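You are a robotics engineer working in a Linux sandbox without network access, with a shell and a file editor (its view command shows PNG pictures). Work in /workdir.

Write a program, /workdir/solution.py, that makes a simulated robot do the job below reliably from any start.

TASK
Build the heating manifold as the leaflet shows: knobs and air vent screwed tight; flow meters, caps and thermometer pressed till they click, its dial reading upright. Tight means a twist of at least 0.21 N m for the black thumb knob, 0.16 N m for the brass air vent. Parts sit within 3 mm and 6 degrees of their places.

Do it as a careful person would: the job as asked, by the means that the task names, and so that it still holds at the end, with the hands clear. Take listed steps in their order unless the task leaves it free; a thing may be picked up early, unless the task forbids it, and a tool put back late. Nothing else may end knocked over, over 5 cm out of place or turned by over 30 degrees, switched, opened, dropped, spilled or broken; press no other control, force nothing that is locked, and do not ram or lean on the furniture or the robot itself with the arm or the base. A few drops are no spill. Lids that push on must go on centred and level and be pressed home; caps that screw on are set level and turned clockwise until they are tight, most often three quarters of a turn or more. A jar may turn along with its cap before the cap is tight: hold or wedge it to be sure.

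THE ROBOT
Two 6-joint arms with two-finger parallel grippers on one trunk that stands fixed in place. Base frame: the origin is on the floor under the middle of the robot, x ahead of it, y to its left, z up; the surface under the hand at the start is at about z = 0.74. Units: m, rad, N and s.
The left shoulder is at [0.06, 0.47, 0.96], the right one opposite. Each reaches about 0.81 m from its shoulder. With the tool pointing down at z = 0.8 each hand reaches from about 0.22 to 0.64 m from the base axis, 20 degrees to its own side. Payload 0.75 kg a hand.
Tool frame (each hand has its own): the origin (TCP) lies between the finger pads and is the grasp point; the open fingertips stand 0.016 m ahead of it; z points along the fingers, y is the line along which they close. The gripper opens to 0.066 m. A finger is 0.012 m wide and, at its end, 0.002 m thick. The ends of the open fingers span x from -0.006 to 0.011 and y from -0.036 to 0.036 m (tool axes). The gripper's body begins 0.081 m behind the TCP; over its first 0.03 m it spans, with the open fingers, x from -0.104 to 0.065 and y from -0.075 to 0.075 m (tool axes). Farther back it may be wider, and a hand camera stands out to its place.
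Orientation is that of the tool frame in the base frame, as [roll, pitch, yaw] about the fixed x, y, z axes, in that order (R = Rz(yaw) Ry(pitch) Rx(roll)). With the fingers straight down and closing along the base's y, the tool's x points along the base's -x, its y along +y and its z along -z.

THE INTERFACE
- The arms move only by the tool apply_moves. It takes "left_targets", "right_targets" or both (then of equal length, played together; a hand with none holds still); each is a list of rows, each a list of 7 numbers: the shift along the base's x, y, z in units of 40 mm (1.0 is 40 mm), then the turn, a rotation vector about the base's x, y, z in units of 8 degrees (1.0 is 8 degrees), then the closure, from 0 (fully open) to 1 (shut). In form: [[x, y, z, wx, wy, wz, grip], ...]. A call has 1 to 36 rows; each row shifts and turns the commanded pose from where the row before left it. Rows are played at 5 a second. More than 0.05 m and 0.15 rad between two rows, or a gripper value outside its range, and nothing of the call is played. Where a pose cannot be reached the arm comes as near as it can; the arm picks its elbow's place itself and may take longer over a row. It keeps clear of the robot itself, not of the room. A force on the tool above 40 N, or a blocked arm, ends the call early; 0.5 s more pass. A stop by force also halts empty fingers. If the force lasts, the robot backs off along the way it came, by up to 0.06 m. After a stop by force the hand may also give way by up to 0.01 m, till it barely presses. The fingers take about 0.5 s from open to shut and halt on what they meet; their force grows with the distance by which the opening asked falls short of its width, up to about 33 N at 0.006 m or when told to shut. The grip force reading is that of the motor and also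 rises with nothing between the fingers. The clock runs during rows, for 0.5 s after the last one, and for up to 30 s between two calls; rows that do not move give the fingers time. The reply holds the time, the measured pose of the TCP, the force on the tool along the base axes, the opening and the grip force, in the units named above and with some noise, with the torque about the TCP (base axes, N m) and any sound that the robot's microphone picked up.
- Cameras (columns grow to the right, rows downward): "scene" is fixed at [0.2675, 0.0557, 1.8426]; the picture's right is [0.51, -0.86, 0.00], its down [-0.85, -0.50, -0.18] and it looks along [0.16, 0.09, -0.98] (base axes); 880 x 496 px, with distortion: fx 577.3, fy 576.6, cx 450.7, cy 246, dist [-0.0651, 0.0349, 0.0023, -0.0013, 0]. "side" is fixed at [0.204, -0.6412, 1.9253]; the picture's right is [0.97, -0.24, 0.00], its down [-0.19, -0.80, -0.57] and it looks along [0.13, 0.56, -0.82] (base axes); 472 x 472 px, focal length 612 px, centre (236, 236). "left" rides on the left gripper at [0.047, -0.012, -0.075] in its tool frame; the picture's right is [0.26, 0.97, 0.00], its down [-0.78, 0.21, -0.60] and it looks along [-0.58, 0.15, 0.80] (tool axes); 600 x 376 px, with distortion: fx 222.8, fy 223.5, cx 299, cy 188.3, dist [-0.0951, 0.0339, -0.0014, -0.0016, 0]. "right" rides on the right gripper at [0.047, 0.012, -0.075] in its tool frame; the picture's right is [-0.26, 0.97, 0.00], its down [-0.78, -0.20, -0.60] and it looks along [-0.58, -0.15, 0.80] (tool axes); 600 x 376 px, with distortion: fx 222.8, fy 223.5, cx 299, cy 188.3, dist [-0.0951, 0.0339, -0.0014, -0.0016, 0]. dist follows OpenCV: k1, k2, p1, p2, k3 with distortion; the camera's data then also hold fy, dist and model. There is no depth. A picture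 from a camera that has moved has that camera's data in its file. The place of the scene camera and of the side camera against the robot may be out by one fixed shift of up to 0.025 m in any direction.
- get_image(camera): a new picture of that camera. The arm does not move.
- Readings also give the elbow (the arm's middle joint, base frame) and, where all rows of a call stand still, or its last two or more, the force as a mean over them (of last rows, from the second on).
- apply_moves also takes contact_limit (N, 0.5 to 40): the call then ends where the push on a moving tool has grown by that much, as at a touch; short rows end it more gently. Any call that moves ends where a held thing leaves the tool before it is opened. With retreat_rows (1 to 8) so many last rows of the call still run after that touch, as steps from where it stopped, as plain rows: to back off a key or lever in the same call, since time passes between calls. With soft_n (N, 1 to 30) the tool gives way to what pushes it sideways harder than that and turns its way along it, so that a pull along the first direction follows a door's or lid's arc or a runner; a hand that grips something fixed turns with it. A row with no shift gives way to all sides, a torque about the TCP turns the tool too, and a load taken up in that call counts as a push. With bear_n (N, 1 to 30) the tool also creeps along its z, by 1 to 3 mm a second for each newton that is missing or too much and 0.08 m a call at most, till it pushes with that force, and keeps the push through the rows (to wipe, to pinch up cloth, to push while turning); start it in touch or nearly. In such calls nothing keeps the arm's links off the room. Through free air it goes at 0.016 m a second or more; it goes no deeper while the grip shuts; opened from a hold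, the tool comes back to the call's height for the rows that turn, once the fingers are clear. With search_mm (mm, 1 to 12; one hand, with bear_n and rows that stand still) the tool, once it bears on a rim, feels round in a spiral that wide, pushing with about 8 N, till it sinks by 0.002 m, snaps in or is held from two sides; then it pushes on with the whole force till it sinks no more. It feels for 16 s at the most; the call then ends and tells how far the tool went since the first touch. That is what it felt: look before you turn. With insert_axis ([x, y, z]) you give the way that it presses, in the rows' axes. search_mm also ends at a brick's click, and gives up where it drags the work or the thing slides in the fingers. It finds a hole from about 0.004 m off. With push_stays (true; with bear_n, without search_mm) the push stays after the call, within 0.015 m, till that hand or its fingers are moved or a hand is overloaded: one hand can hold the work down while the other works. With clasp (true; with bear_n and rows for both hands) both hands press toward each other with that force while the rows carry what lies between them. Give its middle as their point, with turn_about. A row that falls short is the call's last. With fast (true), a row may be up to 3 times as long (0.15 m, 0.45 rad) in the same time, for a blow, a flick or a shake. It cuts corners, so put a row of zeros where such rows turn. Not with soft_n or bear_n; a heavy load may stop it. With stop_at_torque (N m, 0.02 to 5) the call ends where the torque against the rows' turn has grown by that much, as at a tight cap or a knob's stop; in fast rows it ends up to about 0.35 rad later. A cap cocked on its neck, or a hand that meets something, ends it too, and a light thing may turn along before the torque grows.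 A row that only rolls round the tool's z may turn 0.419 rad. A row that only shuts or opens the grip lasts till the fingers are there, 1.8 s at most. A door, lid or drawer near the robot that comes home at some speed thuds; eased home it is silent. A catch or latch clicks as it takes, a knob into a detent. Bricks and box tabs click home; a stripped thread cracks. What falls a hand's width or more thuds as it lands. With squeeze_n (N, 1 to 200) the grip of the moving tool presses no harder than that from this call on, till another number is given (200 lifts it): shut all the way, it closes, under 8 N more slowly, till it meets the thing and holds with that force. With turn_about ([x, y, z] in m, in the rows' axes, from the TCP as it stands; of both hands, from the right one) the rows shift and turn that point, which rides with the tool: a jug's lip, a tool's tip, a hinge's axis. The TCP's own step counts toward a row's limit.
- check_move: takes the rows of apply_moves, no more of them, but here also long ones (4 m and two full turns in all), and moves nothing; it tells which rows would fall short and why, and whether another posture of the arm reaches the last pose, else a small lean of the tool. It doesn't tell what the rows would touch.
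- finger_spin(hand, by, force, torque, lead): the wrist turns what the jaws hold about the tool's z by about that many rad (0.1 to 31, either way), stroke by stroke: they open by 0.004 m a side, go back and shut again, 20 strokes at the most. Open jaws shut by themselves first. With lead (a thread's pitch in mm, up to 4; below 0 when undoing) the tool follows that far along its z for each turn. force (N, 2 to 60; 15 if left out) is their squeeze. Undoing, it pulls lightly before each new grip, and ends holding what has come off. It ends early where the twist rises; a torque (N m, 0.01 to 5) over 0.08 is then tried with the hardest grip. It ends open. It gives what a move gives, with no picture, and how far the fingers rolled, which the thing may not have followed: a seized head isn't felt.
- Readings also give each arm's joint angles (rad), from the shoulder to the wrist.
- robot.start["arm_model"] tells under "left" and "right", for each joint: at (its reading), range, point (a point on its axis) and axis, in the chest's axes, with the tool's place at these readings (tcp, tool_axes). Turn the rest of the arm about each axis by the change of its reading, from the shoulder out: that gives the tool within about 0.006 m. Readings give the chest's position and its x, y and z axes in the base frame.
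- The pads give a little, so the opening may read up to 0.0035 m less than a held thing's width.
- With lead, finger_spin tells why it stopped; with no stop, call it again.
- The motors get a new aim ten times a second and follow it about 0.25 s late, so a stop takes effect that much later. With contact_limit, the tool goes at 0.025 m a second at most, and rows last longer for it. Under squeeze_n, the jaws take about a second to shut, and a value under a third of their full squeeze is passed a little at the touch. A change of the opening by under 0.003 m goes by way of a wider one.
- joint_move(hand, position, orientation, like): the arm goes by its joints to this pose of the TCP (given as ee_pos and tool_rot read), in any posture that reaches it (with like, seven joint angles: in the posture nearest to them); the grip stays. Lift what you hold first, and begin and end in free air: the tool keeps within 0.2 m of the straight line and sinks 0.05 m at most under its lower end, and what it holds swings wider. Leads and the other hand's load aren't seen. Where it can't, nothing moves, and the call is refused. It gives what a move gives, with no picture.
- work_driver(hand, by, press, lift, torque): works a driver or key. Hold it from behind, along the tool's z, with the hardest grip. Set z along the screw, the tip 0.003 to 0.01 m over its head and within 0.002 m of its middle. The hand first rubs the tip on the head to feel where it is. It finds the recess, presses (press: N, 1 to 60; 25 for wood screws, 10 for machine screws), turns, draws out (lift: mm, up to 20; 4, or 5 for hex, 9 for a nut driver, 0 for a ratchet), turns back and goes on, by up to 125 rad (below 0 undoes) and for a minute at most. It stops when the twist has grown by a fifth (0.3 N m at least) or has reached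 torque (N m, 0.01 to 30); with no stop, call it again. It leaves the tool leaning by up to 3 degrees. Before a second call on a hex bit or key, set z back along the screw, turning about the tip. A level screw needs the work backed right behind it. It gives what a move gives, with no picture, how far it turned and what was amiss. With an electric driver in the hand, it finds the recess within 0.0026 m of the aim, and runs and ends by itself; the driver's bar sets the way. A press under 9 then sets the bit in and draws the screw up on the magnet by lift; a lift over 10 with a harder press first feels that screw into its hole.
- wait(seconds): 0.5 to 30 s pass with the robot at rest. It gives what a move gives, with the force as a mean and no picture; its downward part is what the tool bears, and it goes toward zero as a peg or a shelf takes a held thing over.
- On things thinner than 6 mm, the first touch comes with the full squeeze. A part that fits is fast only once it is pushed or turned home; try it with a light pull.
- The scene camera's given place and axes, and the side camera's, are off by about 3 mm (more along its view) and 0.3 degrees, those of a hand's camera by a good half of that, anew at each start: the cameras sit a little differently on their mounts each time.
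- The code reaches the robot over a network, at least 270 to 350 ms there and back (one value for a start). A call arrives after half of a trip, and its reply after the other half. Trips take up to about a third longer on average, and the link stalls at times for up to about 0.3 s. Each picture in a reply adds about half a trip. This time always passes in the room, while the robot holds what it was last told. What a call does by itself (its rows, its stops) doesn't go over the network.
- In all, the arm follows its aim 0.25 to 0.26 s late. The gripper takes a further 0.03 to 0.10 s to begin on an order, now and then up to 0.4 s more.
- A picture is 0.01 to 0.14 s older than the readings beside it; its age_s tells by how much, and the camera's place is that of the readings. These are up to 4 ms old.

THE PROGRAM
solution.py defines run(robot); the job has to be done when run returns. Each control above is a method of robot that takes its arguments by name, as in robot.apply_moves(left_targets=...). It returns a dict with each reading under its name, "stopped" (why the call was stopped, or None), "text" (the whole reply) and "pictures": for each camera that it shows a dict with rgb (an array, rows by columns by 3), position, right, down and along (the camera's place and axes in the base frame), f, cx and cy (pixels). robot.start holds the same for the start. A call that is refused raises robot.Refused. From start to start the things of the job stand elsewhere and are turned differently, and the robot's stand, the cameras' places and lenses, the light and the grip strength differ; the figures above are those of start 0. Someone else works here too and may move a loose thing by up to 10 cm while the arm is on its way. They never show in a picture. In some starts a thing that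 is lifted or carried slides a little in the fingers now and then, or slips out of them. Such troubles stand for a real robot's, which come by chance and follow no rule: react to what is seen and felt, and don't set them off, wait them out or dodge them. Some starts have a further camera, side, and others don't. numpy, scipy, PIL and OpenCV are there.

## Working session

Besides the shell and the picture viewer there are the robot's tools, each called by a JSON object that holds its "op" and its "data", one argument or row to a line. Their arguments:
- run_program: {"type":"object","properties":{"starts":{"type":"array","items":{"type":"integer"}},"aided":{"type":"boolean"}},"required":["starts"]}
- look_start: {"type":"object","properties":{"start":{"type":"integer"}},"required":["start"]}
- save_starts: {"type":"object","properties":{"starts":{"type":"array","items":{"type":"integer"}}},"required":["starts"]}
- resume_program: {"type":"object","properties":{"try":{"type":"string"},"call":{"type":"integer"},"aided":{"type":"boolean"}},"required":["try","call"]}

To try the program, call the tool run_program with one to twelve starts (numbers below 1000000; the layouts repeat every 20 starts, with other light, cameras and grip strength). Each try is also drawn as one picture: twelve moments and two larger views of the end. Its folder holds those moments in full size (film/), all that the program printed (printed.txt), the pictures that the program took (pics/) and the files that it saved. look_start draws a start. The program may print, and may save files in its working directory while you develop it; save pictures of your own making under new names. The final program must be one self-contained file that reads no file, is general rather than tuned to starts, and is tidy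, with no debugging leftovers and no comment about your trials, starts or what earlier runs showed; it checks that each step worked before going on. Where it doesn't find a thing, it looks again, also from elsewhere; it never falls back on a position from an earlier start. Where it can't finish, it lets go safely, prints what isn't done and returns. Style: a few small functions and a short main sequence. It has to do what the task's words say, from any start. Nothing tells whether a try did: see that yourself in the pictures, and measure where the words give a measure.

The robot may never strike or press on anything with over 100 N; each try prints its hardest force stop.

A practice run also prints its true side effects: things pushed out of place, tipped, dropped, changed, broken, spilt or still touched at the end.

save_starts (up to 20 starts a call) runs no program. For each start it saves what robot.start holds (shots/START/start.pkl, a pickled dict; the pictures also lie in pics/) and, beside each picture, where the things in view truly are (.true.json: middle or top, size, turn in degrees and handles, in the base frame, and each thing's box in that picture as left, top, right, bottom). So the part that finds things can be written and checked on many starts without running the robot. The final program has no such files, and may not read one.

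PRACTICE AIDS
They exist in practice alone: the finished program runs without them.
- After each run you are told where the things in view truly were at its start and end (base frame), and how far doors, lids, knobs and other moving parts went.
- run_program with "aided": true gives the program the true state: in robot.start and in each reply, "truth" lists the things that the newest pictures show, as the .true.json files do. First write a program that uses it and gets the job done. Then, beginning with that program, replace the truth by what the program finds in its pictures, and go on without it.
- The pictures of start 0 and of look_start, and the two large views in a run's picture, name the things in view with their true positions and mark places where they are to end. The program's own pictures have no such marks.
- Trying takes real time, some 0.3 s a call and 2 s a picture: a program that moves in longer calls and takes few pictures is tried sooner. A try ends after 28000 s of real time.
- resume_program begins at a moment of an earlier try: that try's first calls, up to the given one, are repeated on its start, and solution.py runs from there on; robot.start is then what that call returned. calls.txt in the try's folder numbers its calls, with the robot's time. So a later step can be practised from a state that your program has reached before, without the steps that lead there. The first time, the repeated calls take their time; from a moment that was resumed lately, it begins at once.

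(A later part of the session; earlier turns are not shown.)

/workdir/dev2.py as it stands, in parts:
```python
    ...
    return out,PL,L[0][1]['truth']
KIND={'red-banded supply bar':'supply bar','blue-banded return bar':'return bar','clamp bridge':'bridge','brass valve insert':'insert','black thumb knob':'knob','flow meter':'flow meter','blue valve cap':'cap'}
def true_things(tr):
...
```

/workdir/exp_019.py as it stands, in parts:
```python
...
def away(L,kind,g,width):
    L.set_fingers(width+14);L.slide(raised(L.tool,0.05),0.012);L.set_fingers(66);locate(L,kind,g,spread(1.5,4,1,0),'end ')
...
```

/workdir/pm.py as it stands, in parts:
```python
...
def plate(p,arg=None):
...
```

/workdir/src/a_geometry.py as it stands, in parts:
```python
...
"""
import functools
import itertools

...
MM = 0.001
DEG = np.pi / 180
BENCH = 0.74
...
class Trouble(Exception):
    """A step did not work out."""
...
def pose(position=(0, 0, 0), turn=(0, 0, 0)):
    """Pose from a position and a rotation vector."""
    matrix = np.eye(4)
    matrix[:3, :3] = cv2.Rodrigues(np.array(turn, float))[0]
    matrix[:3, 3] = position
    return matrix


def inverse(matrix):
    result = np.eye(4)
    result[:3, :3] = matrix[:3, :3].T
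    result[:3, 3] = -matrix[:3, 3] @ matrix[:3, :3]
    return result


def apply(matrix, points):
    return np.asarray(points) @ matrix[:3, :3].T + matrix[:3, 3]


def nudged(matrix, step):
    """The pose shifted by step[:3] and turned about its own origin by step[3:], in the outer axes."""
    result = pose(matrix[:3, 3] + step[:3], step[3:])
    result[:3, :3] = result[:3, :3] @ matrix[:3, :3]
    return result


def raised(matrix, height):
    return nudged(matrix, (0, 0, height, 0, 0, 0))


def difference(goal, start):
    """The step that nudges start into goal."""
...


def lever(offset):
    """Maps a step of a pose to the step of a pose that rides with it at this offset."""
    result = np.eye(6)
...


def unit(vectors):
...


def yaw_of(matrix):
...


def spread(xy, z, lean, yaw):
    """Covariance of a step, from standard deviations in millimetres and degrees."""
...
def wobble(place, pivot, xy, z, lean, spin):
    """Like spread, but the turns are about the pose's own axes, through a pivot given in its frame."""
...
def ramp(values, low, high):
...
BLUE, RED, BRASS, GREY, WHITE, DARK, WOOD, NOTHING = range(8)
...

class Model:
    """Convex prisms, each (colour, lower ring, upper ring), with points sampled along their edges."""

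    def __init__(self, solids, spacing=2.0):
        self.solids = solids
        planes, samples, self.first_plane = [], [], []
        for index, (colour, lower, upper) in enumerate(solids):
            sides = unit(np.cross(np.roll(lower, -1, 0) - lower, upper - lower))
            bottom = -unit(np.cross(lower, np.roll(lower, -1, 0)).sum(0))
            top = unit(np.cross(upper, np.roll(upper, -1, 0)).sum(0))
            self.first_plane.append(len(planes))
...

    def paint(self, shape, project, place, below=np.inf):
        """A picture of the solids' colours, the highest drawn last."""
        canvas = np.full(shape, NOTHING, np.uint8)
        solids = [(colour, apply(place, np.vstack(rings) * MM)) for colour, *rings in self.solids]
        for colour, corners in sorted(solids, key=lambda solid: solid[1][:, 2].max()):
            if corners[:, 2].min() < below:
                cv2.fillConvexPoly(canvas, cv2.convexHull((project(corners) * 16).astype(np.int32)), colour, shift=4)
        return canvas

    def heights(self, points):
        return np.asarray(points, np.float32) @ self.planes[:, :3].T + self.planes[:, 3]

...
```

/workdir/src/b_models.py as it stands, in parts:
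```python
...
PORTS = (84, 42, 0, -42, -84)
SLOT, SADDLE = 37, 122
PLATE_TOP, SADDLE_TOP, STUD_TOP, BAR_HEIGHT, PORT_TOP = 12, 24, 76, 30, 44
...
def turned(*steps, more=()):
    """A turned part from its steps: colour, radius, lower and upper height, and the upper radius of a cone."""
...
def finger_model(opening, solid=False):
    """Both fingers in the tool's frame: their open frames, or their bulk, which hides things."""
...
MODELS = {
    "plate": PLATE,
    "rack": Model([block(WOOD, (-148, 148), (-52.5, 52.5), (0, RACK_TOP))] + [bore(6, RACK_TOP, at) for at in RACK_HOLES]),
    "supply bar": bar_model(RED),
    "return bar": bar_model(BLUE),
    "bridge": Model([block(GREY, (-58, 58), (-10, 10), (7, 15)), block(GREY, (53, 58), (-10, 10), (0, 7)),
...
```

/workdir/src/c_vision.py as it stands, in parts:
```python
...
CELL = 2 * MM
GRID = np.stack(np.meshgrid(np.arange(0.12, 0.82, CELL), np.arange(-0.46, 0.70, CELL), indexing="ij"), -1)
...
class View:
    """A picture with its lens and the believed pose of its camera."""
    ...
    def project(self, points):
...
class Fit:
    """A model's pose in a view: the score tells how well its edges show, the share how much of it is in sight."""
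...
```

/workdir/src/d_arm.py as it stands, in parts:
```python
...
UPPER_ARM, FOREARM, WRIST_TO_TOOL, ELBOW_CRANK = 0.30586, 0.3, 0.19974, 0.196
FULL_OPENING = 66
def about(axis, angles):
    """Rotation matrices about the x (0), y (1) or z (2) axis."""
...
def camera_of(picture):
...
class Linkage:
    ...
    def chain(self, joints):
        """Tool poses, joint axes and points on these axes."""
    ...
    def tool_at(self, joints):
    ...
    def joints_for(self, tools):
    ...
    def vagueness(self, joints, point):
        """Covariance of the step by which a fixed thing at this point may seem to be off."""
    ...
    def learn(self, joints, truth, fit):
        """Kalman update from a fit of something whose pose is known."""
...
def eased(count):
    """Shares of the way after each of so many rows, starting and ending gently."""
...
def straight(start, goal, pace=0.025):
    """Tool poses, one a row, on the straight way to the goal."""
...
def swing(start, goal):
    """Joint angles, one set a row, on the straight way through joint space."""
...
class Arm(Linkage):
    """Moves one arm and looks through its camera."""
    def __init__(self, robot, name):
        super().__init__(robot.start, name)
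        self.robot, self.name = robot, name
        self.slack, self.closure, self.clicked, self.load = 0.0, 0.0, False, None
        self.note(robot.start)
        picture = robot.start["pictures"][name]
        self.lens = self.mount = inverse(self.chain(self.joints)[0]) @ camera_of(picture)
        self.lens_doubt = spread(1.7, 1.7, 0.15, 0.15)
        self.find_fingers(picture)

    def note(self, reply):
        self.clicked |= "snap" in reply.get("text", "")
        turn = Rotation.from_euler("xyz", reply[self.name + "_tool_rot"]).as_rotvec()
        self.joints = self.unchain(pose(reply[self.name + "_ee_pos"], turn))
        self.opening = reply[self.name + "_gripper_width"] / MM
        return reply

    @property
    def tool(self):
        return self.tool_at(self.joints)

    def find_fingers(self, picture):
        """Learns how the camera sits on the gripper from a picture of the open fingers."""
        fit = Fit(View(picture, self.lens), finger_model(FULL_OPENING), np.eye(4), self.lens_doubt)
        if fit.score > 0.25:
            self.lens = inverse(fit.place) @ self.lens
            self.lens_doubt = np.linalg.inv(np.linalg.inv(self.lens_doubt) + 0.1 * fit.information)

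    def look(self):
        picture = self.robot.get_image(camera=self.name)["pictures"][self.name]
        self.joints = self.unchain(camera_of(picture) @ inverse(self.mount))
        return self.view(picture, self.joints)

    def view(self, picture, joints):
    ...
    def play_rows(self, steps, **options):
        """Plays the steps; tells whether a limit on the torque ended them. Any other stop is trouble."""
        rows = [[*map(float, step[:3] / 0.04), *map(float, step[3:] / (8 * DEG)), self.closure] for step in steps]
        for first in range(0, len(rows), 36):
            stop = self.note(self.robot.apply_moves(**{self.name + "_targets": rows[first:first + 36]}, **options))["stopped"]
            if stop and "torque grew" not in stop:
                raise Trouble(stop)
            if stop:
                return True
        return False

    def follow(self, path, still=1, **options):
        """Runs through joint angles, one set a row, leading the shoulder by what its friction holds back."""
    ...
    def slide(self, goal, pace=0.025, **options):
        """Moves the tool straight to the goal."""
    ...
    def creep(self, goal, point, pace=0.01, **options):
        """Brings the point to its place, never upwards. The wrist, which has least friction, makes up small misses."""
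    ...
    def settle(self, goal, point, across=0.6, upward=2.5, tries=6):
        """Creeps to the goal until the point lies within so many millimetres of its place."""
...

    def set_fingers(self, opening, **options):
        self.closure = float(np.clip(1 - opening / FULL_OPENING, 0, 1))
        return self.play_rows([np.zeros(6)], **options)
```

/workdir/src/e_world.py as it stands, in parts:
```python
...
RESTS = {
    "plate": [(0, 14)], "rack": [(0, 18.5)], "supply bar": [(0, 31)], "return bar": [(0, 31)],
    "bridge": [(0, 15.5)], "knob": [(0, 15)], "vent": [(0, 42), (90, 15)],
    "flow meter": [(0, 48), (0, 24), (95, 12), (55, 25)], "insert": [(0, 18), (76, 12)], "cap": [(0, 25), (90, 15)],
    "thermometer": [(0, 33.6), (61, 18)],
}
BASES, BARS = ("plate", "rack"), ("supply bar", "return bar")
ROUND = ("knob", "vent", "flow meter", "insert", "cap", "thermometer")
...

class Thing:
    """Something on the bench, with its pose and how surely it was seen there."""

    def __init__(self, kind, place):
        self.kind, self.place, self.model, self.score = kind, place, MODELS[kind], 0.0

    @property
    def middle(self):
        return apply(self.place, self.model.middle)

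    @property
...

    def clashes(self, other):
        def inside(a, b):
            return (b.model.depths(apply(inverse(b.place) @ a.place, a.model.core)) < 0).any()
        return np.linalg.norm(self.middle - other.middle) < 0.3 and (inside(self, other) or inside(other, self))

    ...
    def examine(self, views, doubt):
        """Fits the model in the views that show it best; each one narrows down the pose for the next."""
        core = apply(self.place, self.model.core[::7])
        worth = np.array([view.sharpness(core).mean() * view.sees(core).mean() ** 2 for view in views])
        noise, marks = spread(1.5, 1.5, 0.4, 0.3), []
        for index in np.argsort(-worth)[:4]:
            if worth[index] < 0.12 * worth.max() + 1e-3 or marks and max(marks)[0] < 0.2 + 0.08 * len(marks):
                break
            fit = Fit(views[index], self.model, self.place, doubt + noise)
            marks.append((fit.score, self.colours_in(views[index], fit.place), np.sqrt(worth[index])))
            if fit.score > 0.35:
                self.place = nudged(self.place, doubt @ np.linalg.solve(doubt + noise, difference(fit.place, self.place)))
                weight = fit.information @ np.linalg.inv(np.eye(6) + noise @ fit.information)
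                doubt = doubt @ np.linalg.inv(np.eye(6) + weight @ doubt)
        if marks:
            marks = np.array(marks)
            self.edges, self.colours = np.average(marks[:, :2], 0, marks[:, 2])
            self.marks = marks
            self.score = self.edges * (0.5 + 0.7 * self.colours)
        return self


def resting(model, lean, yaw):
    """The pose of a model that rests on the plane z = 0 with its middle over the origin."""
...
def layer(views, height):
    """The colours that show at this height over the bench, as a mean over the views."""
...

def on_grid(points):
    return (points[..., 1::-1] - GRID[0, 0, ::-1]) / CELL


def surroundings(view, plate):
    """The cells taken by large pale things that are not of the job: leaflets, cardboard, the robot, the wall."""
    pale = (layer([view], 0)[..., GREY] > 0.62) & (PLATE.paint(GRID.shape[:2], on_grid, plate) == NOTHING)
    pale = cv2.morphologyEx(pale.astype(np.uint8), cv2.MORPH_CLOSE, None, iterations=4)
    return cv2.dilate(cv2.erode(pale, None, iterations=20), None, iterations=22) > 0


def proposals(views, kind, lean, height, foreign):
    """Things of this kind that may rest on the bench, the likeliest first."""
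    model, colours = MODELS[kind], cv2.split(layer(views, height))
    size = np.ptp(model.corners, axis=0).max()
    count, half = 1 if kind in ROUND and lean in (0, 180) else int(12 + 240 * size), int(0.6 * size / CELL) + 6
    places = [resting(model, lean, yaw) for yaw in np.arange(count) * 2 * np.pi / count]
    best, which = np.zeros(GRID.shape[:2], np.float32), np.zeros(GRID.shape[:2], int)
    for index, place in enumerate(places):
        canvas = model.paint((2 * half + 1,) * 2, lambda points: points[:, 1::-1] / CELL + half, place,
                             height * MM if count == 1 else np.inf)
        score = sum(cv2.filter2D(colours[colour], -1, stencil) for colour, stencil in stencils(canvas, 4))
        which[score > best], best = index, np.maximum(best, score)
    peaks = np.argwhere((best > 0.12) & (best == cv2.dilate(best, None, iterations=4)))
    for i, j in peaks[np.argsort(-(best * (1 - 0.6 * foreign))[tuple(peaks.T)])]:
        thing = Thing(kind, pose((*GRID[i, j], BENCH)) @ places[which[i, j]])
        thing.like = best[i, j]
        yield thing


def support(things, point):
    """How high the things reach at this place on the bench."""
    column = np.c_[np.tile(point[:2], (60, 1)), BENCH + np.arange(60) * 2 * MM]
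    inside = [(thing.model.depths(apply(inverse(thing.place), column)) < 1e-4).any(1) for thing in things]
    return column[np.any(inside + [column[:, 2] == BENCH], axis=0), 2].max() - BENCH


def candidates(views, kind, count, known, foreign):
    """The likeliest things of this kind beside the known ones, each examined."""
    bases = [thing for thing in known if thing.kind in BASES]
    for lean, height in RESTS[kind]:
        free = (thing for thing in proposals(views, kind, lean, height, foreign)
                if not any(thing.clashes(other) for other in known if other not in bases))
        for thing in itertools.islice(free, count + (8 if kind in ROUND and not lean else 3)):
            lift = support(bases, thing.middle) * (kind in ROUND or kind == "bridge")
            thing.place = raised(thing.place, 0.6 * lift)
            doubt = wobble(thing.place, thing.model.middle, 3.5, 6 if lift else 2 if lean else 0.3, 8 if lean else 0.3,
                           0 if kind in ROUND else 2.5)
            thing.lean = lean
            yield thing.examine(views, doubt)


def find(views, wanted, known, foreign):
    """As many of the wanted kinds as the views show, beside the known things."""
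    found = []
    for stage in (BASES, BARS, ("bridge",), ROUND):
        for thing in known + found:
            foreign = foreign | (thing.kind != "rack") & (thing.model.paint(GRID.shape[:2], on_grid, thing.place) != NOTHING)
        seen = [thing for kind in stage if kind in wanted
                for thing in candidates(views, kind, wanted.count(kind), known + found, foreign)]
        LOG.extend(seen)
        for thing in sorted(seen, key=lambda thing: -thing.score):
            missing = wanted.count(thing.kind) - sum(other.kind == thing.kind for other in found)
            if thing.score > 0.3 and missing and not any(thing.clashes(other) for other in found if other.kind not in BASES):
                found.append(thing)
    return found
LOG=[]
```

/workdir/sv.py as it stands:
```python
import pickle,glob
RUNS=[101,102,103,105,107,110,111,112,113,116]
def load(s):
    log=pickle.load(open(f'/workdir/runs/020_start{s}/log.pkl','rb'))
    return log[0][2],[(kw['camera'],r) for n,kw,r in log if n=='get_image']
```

View /workdir/v/a.png

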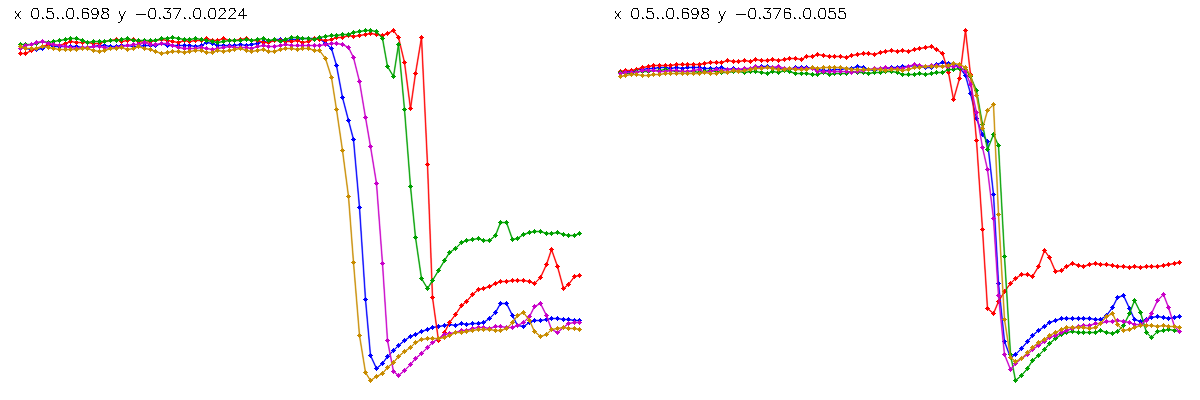

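```bash
cd /workdir; python3 - <<'E'
p='src/a_geometry.py';s=open(p).read()
a=s.index("    def paint(self");b=s.index("    def heights(self")
s=s[:a]+'''    def posed(self, place):
        """Each solid's colour and corners at this pose, the highest last."""
        solids = [(colour, apply(place, np.vstack(rings) * MM)) for colour, *rings in self.solids]
        return sorted(solids, key=lambda solid: solid[1][:, 2].max())

    def paint(self, shape, project, place, below=np.inf):
        """A picture of the colours of the solids that begin below this height."""
        canvas = np.full(shape, NOTHING, np.uint8)
        for colour, corners in self.posed(place):
            if corners[:, 2].min() < below:
                fill(canvas, project(corners), colour)
        return canvas

'''+s[b:]
s=s.replace('''

class Model:''','''

def fill(canvas, pixels, value):
    cv2.fillConvexPoly(canvas, cv2.convexHull((pixels * 16).astype(np.int32)), value, shift=4)


class Model:''')
s=s.replace('''def apply(matrix, points):
    return np.asarray(points) @ matrix[:3, :3].T + matrix[:3, 3]
''','''def apply(matrix, points):
    return np.asarray(points) @ matrix[:3, :3].T + matrix[:3, 3]


def apply_each(matrices, points):
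    return points @ matrices[:, :3, :3].transpose(0, 2, 1) + matrices[:, None, :3, 3]
''')
s=s.replace("import functools\n","import collections\nimport functools\n")
open(p,'w').write(s)

p='src/e_world.py';s=open(p).read()
s=s.replace('''        self.kind, self.place, self.model, self.score = kind, place, MODELS[kind], 0.0
''','''        self.kind, self.place, self.model = kind, place, MODELS[kind]
        self.score, self.base = 0.0, None
''').replace('''"""Something on the bench, with its pose and how surely it was seen there."""''','''"""Something on the bench: its pose, how surely it was seen there, and what it is mounted on, if it is."""''')
s=s.replace('''    def clashes(self, other):''','''    @property
    def heights(self):
        """How high it reaches over each cell of the grid."""
        canvas = np.zeros(GRID.shape[:2], np.float32)
        for _, corners in self.model.posed(self.place):
            fill(canvas, on_grid(corners), corners[:, 2].max() - BENCH)
        return canvas

    def clashes(self, other):''')
s=s.replace('''            self.marks = marks
            self.score = self.edges * (0.5 + 0.7 * self.colours)
''','''            self.score = self.edges * (0.5 + 0.7 * self.colours)
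        if self.kind == "thermometer" and self.score > 0.3:
            view = views[worth.argmax()]
            self.place = self.place @ dial_turn(view, Fit(view, self.model, self.place, noise).place)
''')
s=s.replace('''

class Thing:''','''

def on_grid(points):
    return (points[..., 1::-1] - GRID[0, 0, ::-1]) / CELL


def dial_turn(view, place):
    """The turn of a thermometer's frame that lays its x axis through the top of the dial.

    Six figures stand round the dial, 60 degrees apart; the needle, at room temperature, tells them apart.
    """
    angles, radii = np.meshgrid(np.arange(360) * DEG, np.arange(4, 12.5, 0.5))
    points = np.dstack([radii * np.cos(angles), radii * np.sin(angles), np.full(radii.shape, 33.6)]) * MM
    logs = cv2.remap(view.logs, np.float32(view.project(apply(place, points))), None, cv2.INTER_LINEAR)
    ink, redness = -logs[4:, :, 0].mean(0), (logs[..., 0] - logs[..., 1]).mean(0)
    tops = np.angle(ink @ np.exp(6j * angles[0])) / 6 + np.arange(6) * 60 * DEG
    needle = np.exp(25 * (np.cos(angles[0] - tops[:, None] - 81 * DEG) - 1))
    return pose(turn=(0, 0, tops[(needle @ redness).argmax()]))


class Thing:''')
s=s.replace('''def on_grid(points):
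    return (points[..., 1::-1] - GRID[0, 0, ::-1]) / CELL


def surroundings''','def surroundings')
a=s.index("def surroundings");b=s.index("def proposals")
s=s[:a]+'''def surroundings(view, plate):
    """The cells of large pale things that are not of the job, and how high the leaflets and the wall stand."""
    grey = layer([view], 0)[..., GREY]
    pale = cv2.morphologyEx(np.uint8((grey > 0.62) & (plate.heights == 0)), cv2.MORPH_CLOSE, None, iterations=4)
    foreign = cv2.dilate(cv2.erode(pale, None, iterations=20), None, iterations=22) > 0
    leaflets = np.logical_and.accumulate(foreign[::-1])[::-1]
    wall = np.logical_or.accumulate((np.median(grey, axis=0) > 0.2) & (GRID[0, :, 1] > 0.55))
    return foreign | wall, np.float32(2 * CELL * np.cumsum(leaflets, axis=0) + wall)


'''+s[b:]
a=s.index("def support(")
s=s[:a]+'''def candidates(views, kind, count, known, foreign):
    """The likeliest things of this kind beside the known ones, each examined."""
    floor = np.max([thing.heights for thing in known if thing.kind in BASES] + [0 * GRID[..., 0]], axis=0)
    for lean, height in RESTS[kind]:
        free = (thing for thing in proposals(views, kind, lean, height, foreign)
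                if not any(thing.clashes(other) for other in known if other.kind not in BASES))
        for thing in itertools.islice(free, count + (8 if kind in ROUND and not lean else 3)):
            under = floor[thing.heights > 0]
            lift = np.percentile(under, 50 if kind in ROUND else 90)
            thing.place = raised(thing.place, 0.6 * lift)
            thing.lean = lean
            yield thing.examine(views, thing.doubt(3.5))


def find(views, wanted, known, foreign, hints=()):
    """As many of the wanted kinds as the views show, beside the known things; hints tell where else to look."""
    found = []
    for stage in (BASES, BARS, ("bridge",), ROUND):
        for thing in known + found:
            foreign = foreign | (thing.kind != "rack") & (thing.heights > 0)
        seen = [thing for kind in stage if kind in wanted
                for thing in candidates(views, kind, wanted.count(kind), known + found, foreign)]
        seen += [thing.examine(views, thing.doubt(2.5)) for thing in hints if thing.kind in stage]
        LOG.extend(seen)
        for thing in sorted(seen, key=lambda thing: -thing.score):
            missing = wanted.count(thing.kind) - sum(other.kind == thing.kind for other in found)
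            if thing.score > 0.3 and missing and not any(thing.clashes(other) for other in found if other.kind not in BASES):
                found.append(thing)
    return found
LOG=[]
'''
s=s.replace('''    def clashes(self, other):''','''    def doubt(self, across):
        """Covariance of its pose: small in height and lean if it stands on the bench."""
        lifted = self.upright and self.place[2, 3] > BENCH + 3 * MM
        height, lean = (6, 2) if lifted else (0.3, 0.3) if self.upright else (across / 1.5, 2.3 * across)
        return wobble(self.place, self.model.middle, across, height, lean, 0 if self.kind in ROUND else 0.7 * across)

    def clashes(self, other):''')
open(p,'w').write(s)
E
cat > src/f_plan.py <<'E'


# ---------------------------------------------------------------- planning

# The leaflet's steps: the part, what it goes on and where (mm), how far above that place it first
# meets its mate, and how far above it comes to rest before it is pressed or screwed home.
Step = collections.namedtuple("Step", "kind base seat mouth rest")
STEPS = [Step("supply bar", "plate", (SLOT, 0, SADDLE_TOP), 12, -2), Step("return bar", "plate", (-SLOT, 0, SADDLE_TOP), 12, -2),
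         *(Step("bridge", "plate", (0, y, 47), 22, -1) for y in (SADDLE, -SADDLE)),
         *(Step("knob", "plate", (0, y, 62), 14, 4) for y in (SADDLE, -SADDLE)),
         Step("vent", "supply bar", (0, PORTS[4], 32), 12, 3),
         *(Step("flow meter", "supply bar", (0, y, 31), 13, 1) for y in PORTS[3::-1]),
         *(Step("insert", "return bar", (0, y, 31), 13, 3) for y in PORTS[3::-1]),
         *(Step("cap", "return bar", (0, y, 30.5), 30, 1) for y in PORTS[3::-1]),
         Step("thermometer", "return bar", (0, PORTS[4], 31), 13, 1)]
TORQUES = {"knob": 0.28, "vent": 0.22}
CLICKING = ("flow meter", "cap", "thermometer")

# The ways to hold each part: where the pads go (mm), the opening there, and the fingers' headings
# and tilts (degrees). The steep tilts serve parts that lie on their sides.
PAD = np.array([3.5, 0, 8]) * MM
ANY, UPRIGHT, STEEP = range(0, 360, 12), (-10, 0, 10, 20, 28, 35, 42), (-56, -50, -44, 44, 50, 56, 62)
HOLDS = {
    "supply bar": [((-7.5, 0, 17), 45, (-90, 90), (-10, 0, 8, 15, 22))],
    "return bar": [((-7.5, 0, 17), 45, (-90, 90), (-10, 0, 8, 15, 22))],
    "bridge": [((0, 0, 13.5), 20, (0,), UPRIGHT[:-1])],
    "knob": [((0, 0, 15), 29, (0,), UPRIGHT)],
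    "vent": [((0, 0, 48), 29, (0,), UPRIGHT), ((0, 0, 44), 29, (0,), STEEP)],
    "flow meter": [((0, 0, 29), 19, (0,), UPRIGHT), ((0, 0, 46), 15, (0,), UPRIGHT + STEEP)],
    "insert": [((0, 0, 25), 18, (0,), UPRIGHT), ((0, 0, 18), 18, (0,), STEEP)],
    "cap": [((0, 0, 28), 28, (0,), UPRIGHT), ((0, 0, 25), 28, (0,), STEEP)],
    "thermometer": [((0, 0, 29), 35, ANY, UPRIGHT)],
}
JOINT_LIMITS = np.array([(-1.5, -1.6, 0.58, -2.2, 0.35, -2.85), (1.7, 1.17, 2.9, 2.2, 2.05, 2.85)])
MARGINS, CROWDING = (0, 1, 2, 5), np.array([np.inf, 4, 1.2, 0.3, 0])
GAP = 10

Move = collections.namedtuple("Move", "cost thing arm grip width place")


def grasp(point, heading, tilt, back=0):
    """The tool's pose with the pads at a point (mm), or so far back from it, tilted towards the heading."""
    tool = np.eye(4)
    tool[:3, :3] = about(2, heading * DEG) @ about(1, np.pi - tilt * DEG)
    tool[:3, 3] = np.array(point) * MM - tool[:3, :3] @ (PAD + (0, 0, back * MM))
    return tool


def turns(angles):
    return np.array([pose(turn=(0, 0, angle * DEG)) for angle in angles])


def symmetries(kind):
    return turns((0, 180) if kind == "bridge" else ANY if kind in ROUND and kind != "thermometer" else (0,))


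@functools.lru_cache(None)
def grips(kind):
    """Tool poses in the part's frame, one row for each hold and one column for each symmetry, and each row's opening."""
    rows = [(symmetries(kind) @ grasp(point, heading, tilt, 4.5 * (tilt in STEEP)), width)
            for point, width, headings, tilts in HOLDS[kind] for heading in headings for tilt in tilts]
    return tuple(np.array(column) for column in zip(*rows))


@functools.lru_cache(None)
def hand_points(width, opening):
    """Points on the hand as it shuts from the opening to the width; its body is taken a little large."""
    def sheet(half_width, *profile):
        line = np.vstack([np.linspace(a, b, int(np.hypot(*np.subtract(a, b)) / 12) + 2) for a, b in zip(profile, profile[1:])])
        return [(x, y, z) for x, z in line for y in np.linspace(-half_width, half_width, half_width // 7 + 2)]

    body = (sheet(31, (69, -113), (69, -64), (30, -64)) + sheet(79, (36, -125), (36, -77), (-36, -77), (-36, -125))
            + sheet(36, (-36, -77), (-110, -77), (-110, -164)) + sheet(40, (44, -125), (44, -235)))
    fingers = Model(finger_model(opening, True).solids, 9)
    tips = finger_model(width).corners
    return np.float32(np.vstack([np.array(body) * MM, fingers.points, np.unique(fingers.corners, axis=0), tips[tips[:, 2] > -5 * MM]]))


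class Ground:
    """How high things stand over each cell, widened by each of the margins."""

    def __init__(self, heights):
        self.heights = heights
        discs = [cv2.getStructuringElement(cv2.MORPH_ELLIPSE, (2 * cells + 1,) * 2) for cells in MARGINS]
        self.widened = np.dstack([cv2.dilate(heights, disc) for disc in discs]) + np.float32(BENCH + 2 * MM)

    def crowding(self, poses, points):
        """For each pose, the cost of how near the points that ride with it come to things."""
        points = apply_each(np.float32(poses), np.float32(points))
        column, row = np.moveaxis(np.clip(on_grid(points) + 0.5, 0, np.array(GRID.shape[1::-1]) - 1).astype(int), -1, 0)
        return CROWDING[(points[..., 2:] > self.widened[row, column]).all(1).sum(1)]


def strain(arm, tools):
    """How awkward each pose is for the arm: infinite where it cannot take it."""
    joints = arm.joints_for(tools)
    cost = 1.5 * ramp(-joints[..., 2], -1.1, -0.58) + 0.5 * joints[..., 3] ** 2 + 0.06 * joints[..., 5] ** 2
    cost += 3 * (1 + tools[..., 2, 2]) + 40 * tools[..., 2, 1] ** 2
    return np.where(((joints > JOINT_LIMITS[0]) & (joints < JOINT_LIMITS[1])).all(-1), cost, np.inf)


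def effort(arm, tools, width, ground, gap=GAP):
    """The cost of bringing the hand straight down to each pose and shutting it there."""
    above = tools.copy()
    above[:, 2, 3] += 0.05
    cost = (strain(arm, tools) + strain(arm, above)) / 2
    possible = np.isfinite(cost)
    cost[possible] += ground.crowding(tools[possible], hand_points(width, width + gap))
    return cost


class Router:
    """Finds how to move a part to its goal: at once, or by way of a free spot on the bench."""

    def __init__(self, bench, thing, goal, ignoring=()):
        self.bench, self.thing, self.goal = bench, thing, goal
        self.ground = bench.ground([thing, *ignoring], Thing(thing.kind, goal))

    def efforts(self, place):
        """The cost of each grip at this place: by arm, hold and symmetry."""
        tools, widths = grips(self.thing.kind)
        costs = np.zeros((len(self.bench.arms),) + tools.shape[:2])
        for (index, arm), width in itertools.product(enumerate(self.bench.arms), set(widths)):
            some = place @ tools[widths == width]
            costs[index, widths == width] = effort(arm, some.reshape(-1, 4, 4), width, self.ground).reshape(some.shape[:2])
        return costs

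    def spots(self):
        """Upright poses on roomy parts of the bench, each with the cost of what would be left to do from there."""
        home = apply(self.bench.plate.place, (-0.16, 0, 0))[:2]
        room = cv2.distanceTransform(np.uint8((self.ground.heights == 0) & ~self.bench.foreign), cv2.DIST_L2, 5) * CELL
        merit = 60 * np.minimum(room, 0.06) - 3 * np.linalg.norm(GRID - home, axis=-1)
        merit[(GRID[..., 0] < home[0] - 0.04) | (room < 0.03) | (np.linalg.norm(GRID - self.thing.middle[:2], axis=-1) < 0.04)] = -9
        last, yaws = self.efforts(self.goal).min(2), range(0, 360, 30 if len(symmetries(self.thing.kind)) < 3 else 360)
        for _ in range(8):
            cell = np.unravel_index(merit.argmax(), merit.shape)
            places = pose((*GRID[cell], BENCH)) @ turns(yaws)
            for place in places[self.ground.crowding(places, self.thing.model.points[::3] * (1, 1, 0) + (0, 0, 0.003)) < 1]:
                yield place, 5.5 - merit[cell] + min((self.efforts(place).min(2) + last).min(), 12)
            merit[np.linalg.norm(GRID - GRID[cell], axis=-1) < 0.07] = -9

    def best(self, arrival, direct):
        """The cheapest destination, given a function that tells the costs of the ways to arrive at one."""
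        routes = [(arrival(self.goal), self.goal)] if direct else []
        if not routes or routes[0][0].min() > 6.5:
            routes += [(arrival(place) + rest, place) for place, rest in self.spots()]
        costs, place = min(routes, key=lambda route: route[0].min(), default=(np.array([np.inf]), None))
        return costs.min(), np.unravel_index(costs.argmin(), costs.shape), place

    def move(self, direct=True):
        """The next move of the part from where it rests."""
        first = self.efforts(self.thing.place)
        if np.isinf(first.min()):
            return Move(np.inf, self.thing, None, None, None, None)
        cost, way, place = self.best(lambda place: first.min(2) + self.efforts(place).min(2), direct)
        tools, widths = grips(self.thing.kind)
        way = way if np.isfinite(cost) else (0, 0)
        return Move(cost, self.thing, self.bench.arms[way[0]], tools[way[1], first[way].argmin()], widths[way[1]], place)

    def drop_off(self, arm, held, width, direct):
        """Where to take the part as it sits in the hand, and how turned."""
        choices = symmetries(self.thing.kind)
        cost, way, place = self.best(lambda place: effort(arm, place @ choices @ inverse(held), width, self.ground), direct)
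        if np.isinf(cost):
            raise Trouble(f"nowhere to put the {self.thing.kind}")
        return place, choices[way]


def shut_in(bench, index):
    """The loose parts that no hand could take any more once this step is done."""
    step, later = STEPS[index], [step.kind for step in STEPS[index + 1:]]
    for thing in bench.loose:
        if thing.kind in later and np.linalg.norm(thing.middle - bench.goal(step)[:3, 3]) < 0.25:
            router = Router(bench, thing, bench.goal(step), bench.loose)
            now = router.efforts(thing.place).min()
            router.ground = Ground(np.maximum(router.ground.heights, Thing(step.kind, router.goal).heights))
            if router.efforts(thing.place).min() > max(now + 1, 4.5):
                yield thing


def next_move(bench, index):
    """What to move next for this step: its own part, or one that is in the way or would be shut in."""
    step = STEPS[index]
    goal = raised(bench.goal(step), max(step.rest, 0) * MM)

    def aside(thing):
        its_step = next(later for later in STEPS[index:] if later.kind == thing.kind)
        return Router(bench, thing, bench.goal(its_step)).move(direct=False)

    endangered = list(shut_in(bench, index))
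    own = [thing for thing in bench.loose if thing.kind == step.kind]
    if not own:
        raise Trouble(f"no {step.kind} in sight")
    own = [thing for thing in own if thing in endangered] or own
    move = min((Router(bench, thing, goal).move() for thing in own), key=lambda move: move.cost)
    others = [thing for thing in bench.loose if thing is not move.thing]
    ways = [Thing(step.kind, raised(place, height * MM)) for place in (move.thing.place, goal) for height in range(0, 60, 12)]
    obstacles = [thing for thing in others if thing in endangered or any(thing.clashes(way) for way in ways)]
    if move.cost > 7.5:
        near = [thing for thing in others if min(np.linalg.norm(thing.middle - way.middle) for way in ways) < 0.2]
        obstacles += [thing for thing in near if Router(bench, move.thing, goal, [thing]).move().cost < move.cost - 3]
        obstacles += near * (np.isinf(move.cost) and not obstacles)
    clearing = min(map(aside, obstacles), key=lambda move: move.cost, default=move)
    move = clearing if np.isfinite(clearing.cost) else move
    if np.isinf(move.cost):
        raise Trouble(f"no way to take the {step.kind}")
    return move, goal


def best_stroke(bench, thing):
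    """The arm, the fingers' tilt and the range of headings that turn this screw the farthest at one stroke."""
    (point, width, _, tilts), options = HOLDS[thing.kind][0], []
    ground, headings = bench.ground([thing]), np.arange(-200, 201, 10)
    for arm, tilt in itertools.product(bench.arms, tilts[1:]):
        tools = np.array([grasp(thing.place[:3, 3] / MM + point, heading, tilt) for heading in headings])
        costs = effort(arm, tools, width, ground, 14)
        for first, last in itertools.combinations(range(len(headings)), 2):
            if 3 <= last - first <= 18:
                options.append((costs[first:last + 1].max() + 30 / (last - first), arm, tilt, headings[last], headings[first]))
    cost, *stroke = min(options, key=lambda option: option[0])
    if np.isinf(cost):
        raise Trouble(f"no room to turn the {thing.kind}")
    return stroke
E
cat > src/g_skills.py <<'E'


# ---------------------------------------------------------------- the bench and the way over it

# Where each hand looks from to see the whole bench: x, y (mm), heading, tilt. The first two show the plate.
TOURS = {
    "right": [(380, -50, 50, 15), (440, -90, 85, 15), (570, -150, 0, 20), (450, -350, 90, 20), (410, -250, 120, -10),
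              (250, -250, 90, -10), (210, -100, 0, -10)],
    "left": [(380, 220, -40, 15), (470, 230, -90, 20), (530, 100, -30, 20), (530, 350, 30, -10), (490, 400, 60, -10),
             (530, 400, 30, 5), (290, 350, -30, -10), (250, 350, 0, 5), (210, 250, 0, 5)],
}
TOUR_HEIGHT, PLATFORM_EDGE, PLATFORM_HEIGHT = 910, 0.183, 0.095
OPEN_AIR = Ground(np.full(GRID.shape[:2], 0.125, np.float32))


def within_reach(arm, tool):
    while arm.joints_for(tool)[2] < 0.5:
        tool = nudged(tool, np.r_[0.005 * unit(arm.shoulder - apply(tool, (0, 0, -WRIST_TO_TOOL))), 0, 0, 0])
    return tool


def travel(arm, goal, ground, load=()):
    """Rises, swings over at the lowest height that clears everything, and comes down on the goal."""
    start, routes = arm.tool, []
    points = np.vstack([hand_points(20, round(arm.opening)), hand_points(20, round(arm.gap)), *load])
    for rise in np.arange(0.025, 0.2, 0.02):
        up, over = (within_reach(arm, raised(tool, max(goal[2, 3] + rise - tool[2, 3], 0))) for tool in (start, goal))
        middle = swing(arm.joints_for(up), arm.joints_for(over))
        sagged = pose((0, 0, -0.02)) @ arm.tool_at(middle)
        routes.append((min(ground.crowding(sagged, points).max(), 9), up, middle, over))
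    _, up, middle, over = min(routes[::-1 if routes[-1][0] == 9 else 1], key=lambda route: route[0])
    arm.follow(np.r_[arm.joints_for(straight(start, up)), middle[:1], middle, middle[-1:], arm.joints_for(straight(over, goal))])


def park(arm):
    """Takes the arm out of the other's way and out of the scene camera's sight."""
    goal = grasp((10, -arm.side * 230, 1000), arm.side * 101, 0)
    if np.linalg.norm(arm.tool[:3, 3] - goal[:3, 3]) > 0.08:
        travel(arm, goal, OPEN_AIR)


class Bench:
    """What stands where, in the frame of the scene camera."""

    def __init__(self, robot):
        self.robot, self.arms = robot, [Arm(robot, name) for name in TOURS]
        self.plate, self.fixed, self.loose, self.camera_lift = None, [], [], 0.0

    def thing(self, kind):
        return next((thing for thing in self.fixed if thing.kind == kind), None)

    def goal(self, step):
        base = self.thing(step.base)
        place = base.place if base else self.goal(next(other for other in STEPS if other.kind == step.base))
        return place @ pose(np.array(step.seat) * MM)

    def ground(self, without=(), covered_by=None):
        """The heights of all things but these; what a part will cover once it is in place does not count."""
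        heights = np.max([self.scenery] + [thing.heights for thing in self.fixed + self.loose if thing not in without], axis=0)
        if covered_by:
            heights = np.where(covered_by.heights > 0, np.minimum(heights, covered_by.place[2, 3] - BENCH), heights)
        return Ground(np.float32(heights))

    def assembly(self, base):
        """One model of the base and all that is mounted on it."""
        parts = [thing for thing in self.fixed if thing is base or thing.base is base]
        return Model([(colour, *(apply(inverse(base.place) @ thing.place, ring * MM) / MM for ring in rings))
                      for thing in parts for colour, *rings in thing.model.solids], 3)

    def in_view(self, view, base=None, *but):
        """The view, aware of the mounted things that may hide something."""
        view.occluders += [(thing.model, thing.place) for thing in self.fixed
                           if thing.base and thing.base is not base and thing not in (base, *but)]
        return view

    def overview(self):
        """A picture from above with both arms out of the way. The first one also places the plate."""
        for arm in self.arms:
            park(arm)
        picture = self.robot.get_image(camera="scene")["pictures"]["scene"]
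        if not self.plate:
            view, model = View(picture, camera_of(picture)), MODELS["plate"]
            guesses = itertools.islice(proposals([view], "plate", *RESTS["plate"][0], False), 6)
            fit = max((Fit(view, model, guess.place @ turn, spread(5, 12, 0.3, 2)) for guess in guesses for turn in turns((0, 180))),
                      key=lambda fit: fit.score - 0.1 * (fit.place[0, 0] < 0), default=None)
            if not fit or fit.score < 0.35:
                raise Trouble("no base plate in sight")
            self.camera_lift = BENCH - fit.place[2, 3]
            self.plate = Thing("plate", pose((*fit.place[:2, 3], BENCH), (0, 0, yaw_of(fit.place))))
            self.fixed.append(self.plate)
            self.foreign, self.scenery = surroundings(View(picture, raised(view.camera, self.camera_lift)), self.plate)
        return View(picture, raised(camera_of(picture), self.camera_lift))

    def tour(self, arm):
        """Pictures of the whole bench from one hand; those that show the plate calibrate the arm."""
        shots, model, place = [], self.assembly(self.plate), self.plate.place
        arm.gap = FULL_OPENING
        for x, y, heading, tilt in TOURS[arm.name]:
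            travel(arm, grasp((x, y, TOUR_HEIGHT), heading, tilt), OPEN_AIR)
            picture = arm.look().picture
            arm.find_fingers(picture)
            shots.append((picture, arm.joints))
            fit = Fit(self.in_view(arm.view(*shots[-1]), self.plate), model, place, arm.vagueness(arm.joints, place[:3, 3]))
            if fit.score > 0.4 and fit.share > 0.25:
                arm.learn(arm.joints, place, fit)
        park(arm)
        return [arm.view(*shot) for shot in shots]

    def survey(self, index):
        """Finds the parts of this step and of the later ones."""
        views = [self.overview()] + [view for arm in self.arms for view in self.tour(arm)]
        self.scenery[GRID[:, 0, 0] < PLATFORM_EDGE + self.arms[0].errors[12]] = PLATFORM_HEIGHT
        wanted = [step.kind for step in STEPS[index:]] + ["rack"] * (not self.thing("rack"))
        found = find([self.in_view(view) for view in views], wanted, self.fixed, self.foreign, self.loose)
        self.fixed += [thing for thing in found if thing.kind == "rack"]
        self.loose = [thing for thing in found if thing.kind != "rack"]


# ---------------------------------------------------------------- looking closely

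def sight(bench, arm, thing, place, across):
    """Where the hand's camera sees a loose part that should be near this place."""
    view = bench.in_view(arm.look())
    doubt = Thing(thing.kind, place).doubt(across / 2) + spread(across, across / 2, 0.3, 0.3 * (thing.kind not in ROUND))
    shifts = (0, 0.042, -0.042) if thing.kind in BARS else (0,)
    fits = [Fit(view, thing.model, place @ pose((0, shift, 0)), doubt) for shift in shifts]
    if fits[0].score < max(0.3, *(fit.score - 0.02 for fit in fits)):
        raise Trouble(f"the {thing.kind} is not where it was")
    return fits[0].place


def in_hand(arm, view, thing, held):
    """How the part sits in the hand: its pose in the tool's frame."""
    axes = np.kron(np.eye(2), arm.tool[:3, :3])
    carry = lever(arm.tool[:3, :3] @ (held[:3, 3] - PAD)) @ axes
    doubt = carry @ np.diag(np.square([2 * MM, 0.7 * MM, 2 * MM, 2 * DEG, 4 * DEG, 2 * DEG])) @ carry.T
    fit = max((Fit(view, thing.model, arm.tool @ held, doubt * scale) for scale in (1, 9)), key=lambda fit: fit.score - 2 * fit.prior[4, 4])
    if fit.score < 0.25:
        raise Trouble(f"the {thing.kind} does not sit well in the hand")
    return inverse(arm.tool) @ fit.place @ (dial_turn(view, fit.place) if thing.kind == "thermometer" else np.eye(4))


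def site_in(view, bench, arm, step):
    """Where this view shows the place of the step's part, or None if it does not show it well."""
    base = bench.thing(step.base)
    doubt = arm.vagueness(arm.joints, base.place[:3, 3]) + spread(1.2, 1.8, 0.3, 0.2)
    fit = Fit(bench.in_view(view, base), bench.assembly(base), base.place, doubt)
    miss = difference(fit.place, base.place)
    if fit.score > 0.3 and miss @ np.linalg.solve(doubt, miss) < 25:
        return fit.place @ pose(np.array(step.seat) * MM)


def check_seat(bench, arm, thing, step, turn):
    """Makes sure that the part sits in its place, and counts it as mounted."""
    view, goal = arm.look(), bench.goal(step)
    view.occluders.append((thing.model, goal))
    seen = site_in(view, bench, arm, step)
    seen = (goal if seen is None else seen) @ turn
    across, lean, yaw = (0.7, 2, 0) if thing.kind in ROUND else (2, 1, 1.5)
    fit = Fit(bench.in_view(arm.view(view.picture, arm.joints)), thing.model, raised(seen, 2 * MM), spread(across, 4, lean, yaw))
    miss = difference(fit.place, seen)
    if fit.score < 0.3 or miss[2] > 3.5 * MM or np.hypot(*miss[:2]) > 4 * MM or np.linalg.norm(miss[3:]) > 7 * DEG:
        raise Trouble(f"the {thing.kind} does not sit in its place")
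    thing.place, thing.base = nudged(goal, miss * (1, 1, 0, 0, 0, 1) * (thing.kind not in ROUND)), bench.thing(step.base)
    bench.loose.remove(thing)
    bench.fixed.append(thing)


# ---------------------------------------------------------------- handling

GIVE = np.array([4, 4.5, 4, 4, 4, 4]) * 1e-3


def roomy_gap(ground, tool, width):
    """How wide the fingers may open at this pose."""
    wide = min(width + 24, FULL_OPENING)
    return wide if ground.crowding(tool[None], hand_points(width, wide))[0] < 1 else width + GAP


def approach(bench, arm, thing, grip, gap):
    """Brings the open fingers round the part; returns the part's pose as this hand sees it."""
    for other in bench.arms:
        if other is not arm:
            park(other)
    arm.gap = gap
    travel(arm, raised(thing.place @ grip, 0.055), bench.ground())
    place = sight(bench, arm, thing, thing.place, 4)
    for height in (0.038, 0.012):
        arm.creep(raised(place @ grip, height), PAD)
    place = sight(bench, arm, thing, place, 1.5)
    arm.settle(place @ grip, PAD, across=0.9)
    return place


def shut(arm, kind, width):
    arm.set_fingers(0, squeeze_n=12 if kind == "bridge" else 200)
    if abs(arm.opening - width) > 4.5:
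        raise Trouble(f"the fingers missed the {kind}")


def pick(bench, move):
    """Lifts the part; returns its pose in the tool's frame."""
    arm, thing = move.arm, move.thing
    place = approach(bench, arm, thing, move.grip, roomy_gap(bench.ground([thing]), thing.place @ move.grip, move.width))
    shut(arm, thing.kind, move.width)
    held, arm.payload = inverse(arm.tool) @ place, 6.0 * (thing.kind in BARS)
    arm.slide(raised(arm.tool, 0.05), 0.012, still=2)
    if abs(arm.opening - move.width) > 4.5:
        raise Trouble(f"the {thing.kind} slipped")
    return in_hand(arm, arm.look(), thing, held)


def let_go(arm, gap):
    """Opens the fingers and draws them up and away."""
    arm.set_fingers(gap, squeeze_n=200)
    arm.payload = 0.0
    arm.slide(within_reach(arm, raised(arm.tool, 0.045)), 0.012)


def carry(arm, thing, held, place, ground):
    travel(arm, place @ inverse(held), ground, [apply(held, thing.model.points[::5])])


def lower(arm, held, place, height):
    """Lowers the part to so many millimetres above the place; tells how high above it the part then is."""
    arm.creep(raised(place, height * MM) @ inverse(held), held[:3, 3], 0.005, still=2)
    return difference(arm.tool @ held, place)[2] / MM


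def set_down(bench, arm, thing, held, place, width):
    """Stands the part on the bench."""
    ground = bench.ground([thing])
    carry(arm, thing, held, raised(place, 0.035), ground)
    held = in_hand(arm, arm.look(), thing, held)
    arm.settle(raised(place, 0.012) @ inverse(held), held[:3, 3], across=2)
    for height in range(4, -16, -3):
        lag = lower(arm, held, place, height) - height
        if lag > 2.4:
            arm.slide(raised(arm.tool, lag * MM))
            break
    thing.place = pose((*(arm.tool @ held)[:2, 3], BENCH), (0, 0, yaw_of(place)))
    let_go(arm, roomy_gap(ground, arm.tool, width))
    seen = sight(bench, arm, thing, thing.place, 2.5)
    thing.place = pose((*seen[:2, 3], BENCH), (0, 0, yaw_of(seen)))


def offer(bench, arm, thing, step, held, turn):
    """Brings the part just over its mate, by pictures that show both; returns its hold and its place."""
    place = bench.goal(step) @ turn
    for height in (22, 13):
        lower(arm, held, place, step.mouth + height)
        view = arm.look()
        held = in_hand(arm, view, thing, held)
        view.occluders.append((thing.model, arm.tool @ held))
        seen = site_in(view, bench, arm, step)
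        place = place if seen is None else seen @ turn
    return held, place


def insert(bench, arm, thing, step, held, turn):
    """Lowers the part onto its mate; where it does not go in, looks again and tries a little to the side."""
    carry(arm, thing, held, raised(bench.goal(step) @ turn, (step.mouth + 40) * MM), bench.ground([thing]))
    for shift in [(0, 0), (0, 0), (0, 2), (0, -2), (2, 0), (-2, 0)]:
        held, place = offer(bench, arm, thing, step, held, turn)
        place = nudged(place, np.r_[shift, 0, 0, 0, 0] * MM)
        arm.settle(raised(place, (step.mouth + 7) * MM) @ inverse(held), held[:3, 3])
        lower(arm, held, place, step.mouth + 2)
        if lower(arm, held, place, step.mouth - 7) < step.mouth - 2.5:
            lower(arm, held, place, step.rest)
            return
        arm.slide(within_reach(arm, raised(arm.tool, 0.05)), 0.012)
    raise Trouble(f"the {thing.kind} does not go in")


def press(arm):
    """Presses down harder and harder till it clicks. Each joint is led by what it gives, so the hand keeps its line."""
    rest, axes, points = arm.chain(arm.joints)
    lead, start, last = -GIVE * np.cross(axes, rest[:3, 3] - points)[:, 2], arm.joints, rest
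    for force in (8, 14, 20, 26):
        if not arm.clicked:
            aim = arm.chain(start + lead * force)[0]
            arm.play_rows([difference(aim, last) / 3] * 3 + [np.zeros(6)] * 2)
            last = aim
    arm.play_rows([difference(rest, last) / 3] * 3)


def swivel(arm, tilt, heading, rise=0.0, **options):
    """Turns the hand about the upright through its pads; tells whether the torque stopped it."""
    start, pads = np.degrees(np.arctan2(-arm.tool[0, 1], arm.tool[1, 1])), apply(arm.tool, PAD)
    start += 360 * round((arm.heading - start) / 360)
    shares = eased(int(abs(heading - start) / 8) + 1)
    tools = [grasp((pads + (0, 0, rise * share)) / MM, start + (heading - start) * share, tilt) for share in shares]
    stopped = arm.follow(arm.joints_for(tools), **options)
    arm.heading = start + (yaw_of(arm.tool @ inverse(tools[0])) / DEG if stopped else heading - start)
    return stopped


def screw(bench, thing):
    """Turns the part clockwise, stroke by stroke, till two strokes running meet the torque; returns the arm."""
    arm, tilt, first, last = best_stroke(bench, thing)
    (point, width, *_), stops = HOLDS[thing.kind][0], 0
    thing.place, grip = pose(thing.place[:3, 3]), grasp(point, first, tilt)
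    place, arm.heading = approach(bench, arm, thing, grip, width + 14), first
    for _ in range(int(3600 / (first - last)) + 3):
        shut(arm, thing.kind, width)
        stopped = swivel(arm, tilt, last, still=2, stop_at_torque=TORQUES[thing.kind])
        stops = stops + 1 if stopped and (not stops or first - arm.heading < 25) else 0
        if stops == 2:
            swivel(arm, tilt, arm.heading - 10, still=2)
            let_go(arm, width + 14)
            return arm
        arm.set_fingers(width + 14)
        swivel(arm, tilt, first, (place @ grip)[2, 3] + 3 * MM - arm.tool[2, 3])
        fit = Fit(bench.in_view(arm.look()), thing.model, place, spread(1.5, 1, 0.3, 0))
        if fit.score < 0.3:
            raise Trouble(f"the {thing.kind} is off its thread")
        place = pose(fit.place[:3, 3])
        arm.settle(place @ grip, PAD, across=1.5, upward=3.5, tries=3)
    raise Trouble(f"the {thing.kind} does not get tight")
E
cat > src/h_main.py <<'E'


# ---------------------------------------------------------------- the job

def mount(bench, arm, thing, step, held, turn, width):
    """Puts the held part in its place, makes it fast and checks it."""
    arm.clicked = False
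    insert(bench, arm, thing, step, held, turn)
    if thing.kind in CLICKING:
        press(arm)
    thing.place = raised(bench.goal(step), max(step.rest, 0) * MM) @ turn
    let_go(arm, roomy_gap(bench.ground([thing], thing), arm.tool, width))
    if thing.kind in CLICKING and not arm.clicked:
        raise Trouble(f"the {thing.kind} did not click")
    if thing.kind in TORQUES:
        arm = screw(bench, thing)
    check_seat(bench, arm, thing, step, turn)


def make_move(bench, index):
    """Moves one part for this step; tells whether the step is then done."""
    move, goal = next_move(bench, index)
    held = pick(bench, move)
    router = Router(bench, move.thing, goal)
    place, turn = router.drop_off(move.arm, held, move.width, direct=move.place is goal) if move.place is goal else (move.place, None)
    if place is goal:
        mount(bench, move.arm, move.thing, STEPS[index], held, turn, move.width)
    else:
        set_down(bench, move.arm, move.thing, held, place @ turn, move.width)
    return place is goal
E
cat > /tmp/a.py <<'E'
exec(open('dev2.py').read())
print(len(hand_points(29,39)))
E
python3 - <<'E'
p='/workdir/src/d_arm.py';s=open(p).read()
s=s.replace("self.slack, self.closure, self.clicked, self.load = 0.0, 0.0, False, None","self.slack, self.gap, self.heading, self.clicked = 0.0, FULL_OPENING, 0.0, False")
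s=s.replace('''        rows = [[*map(float, step[:3] / 0.04), *map(float, step[3:] / (8 * DEG)), self.closure] for step in steps]''','''        closure = float(np.clip(1 - self.gap / FULL_OPENING, 0, 1))
        rows = [[*map(float, step[:3] / 0.04), *map(float, step[3:] / (8 * DEG)), closure] for step in steps]''')
s=s.replace('''    def set_fingers(self, opening, **options):
        self.closure = float(np.clip(1 - opening / FULL_OPENING, 0, 1))
        return self.play_rows''','''    def set_fingers(self, gap, **options):
        self.gap = gap
        self.play_rows''')
open(p,'w').write(s)
E
python3 - < /tmp/a.py
```

```text
834
```

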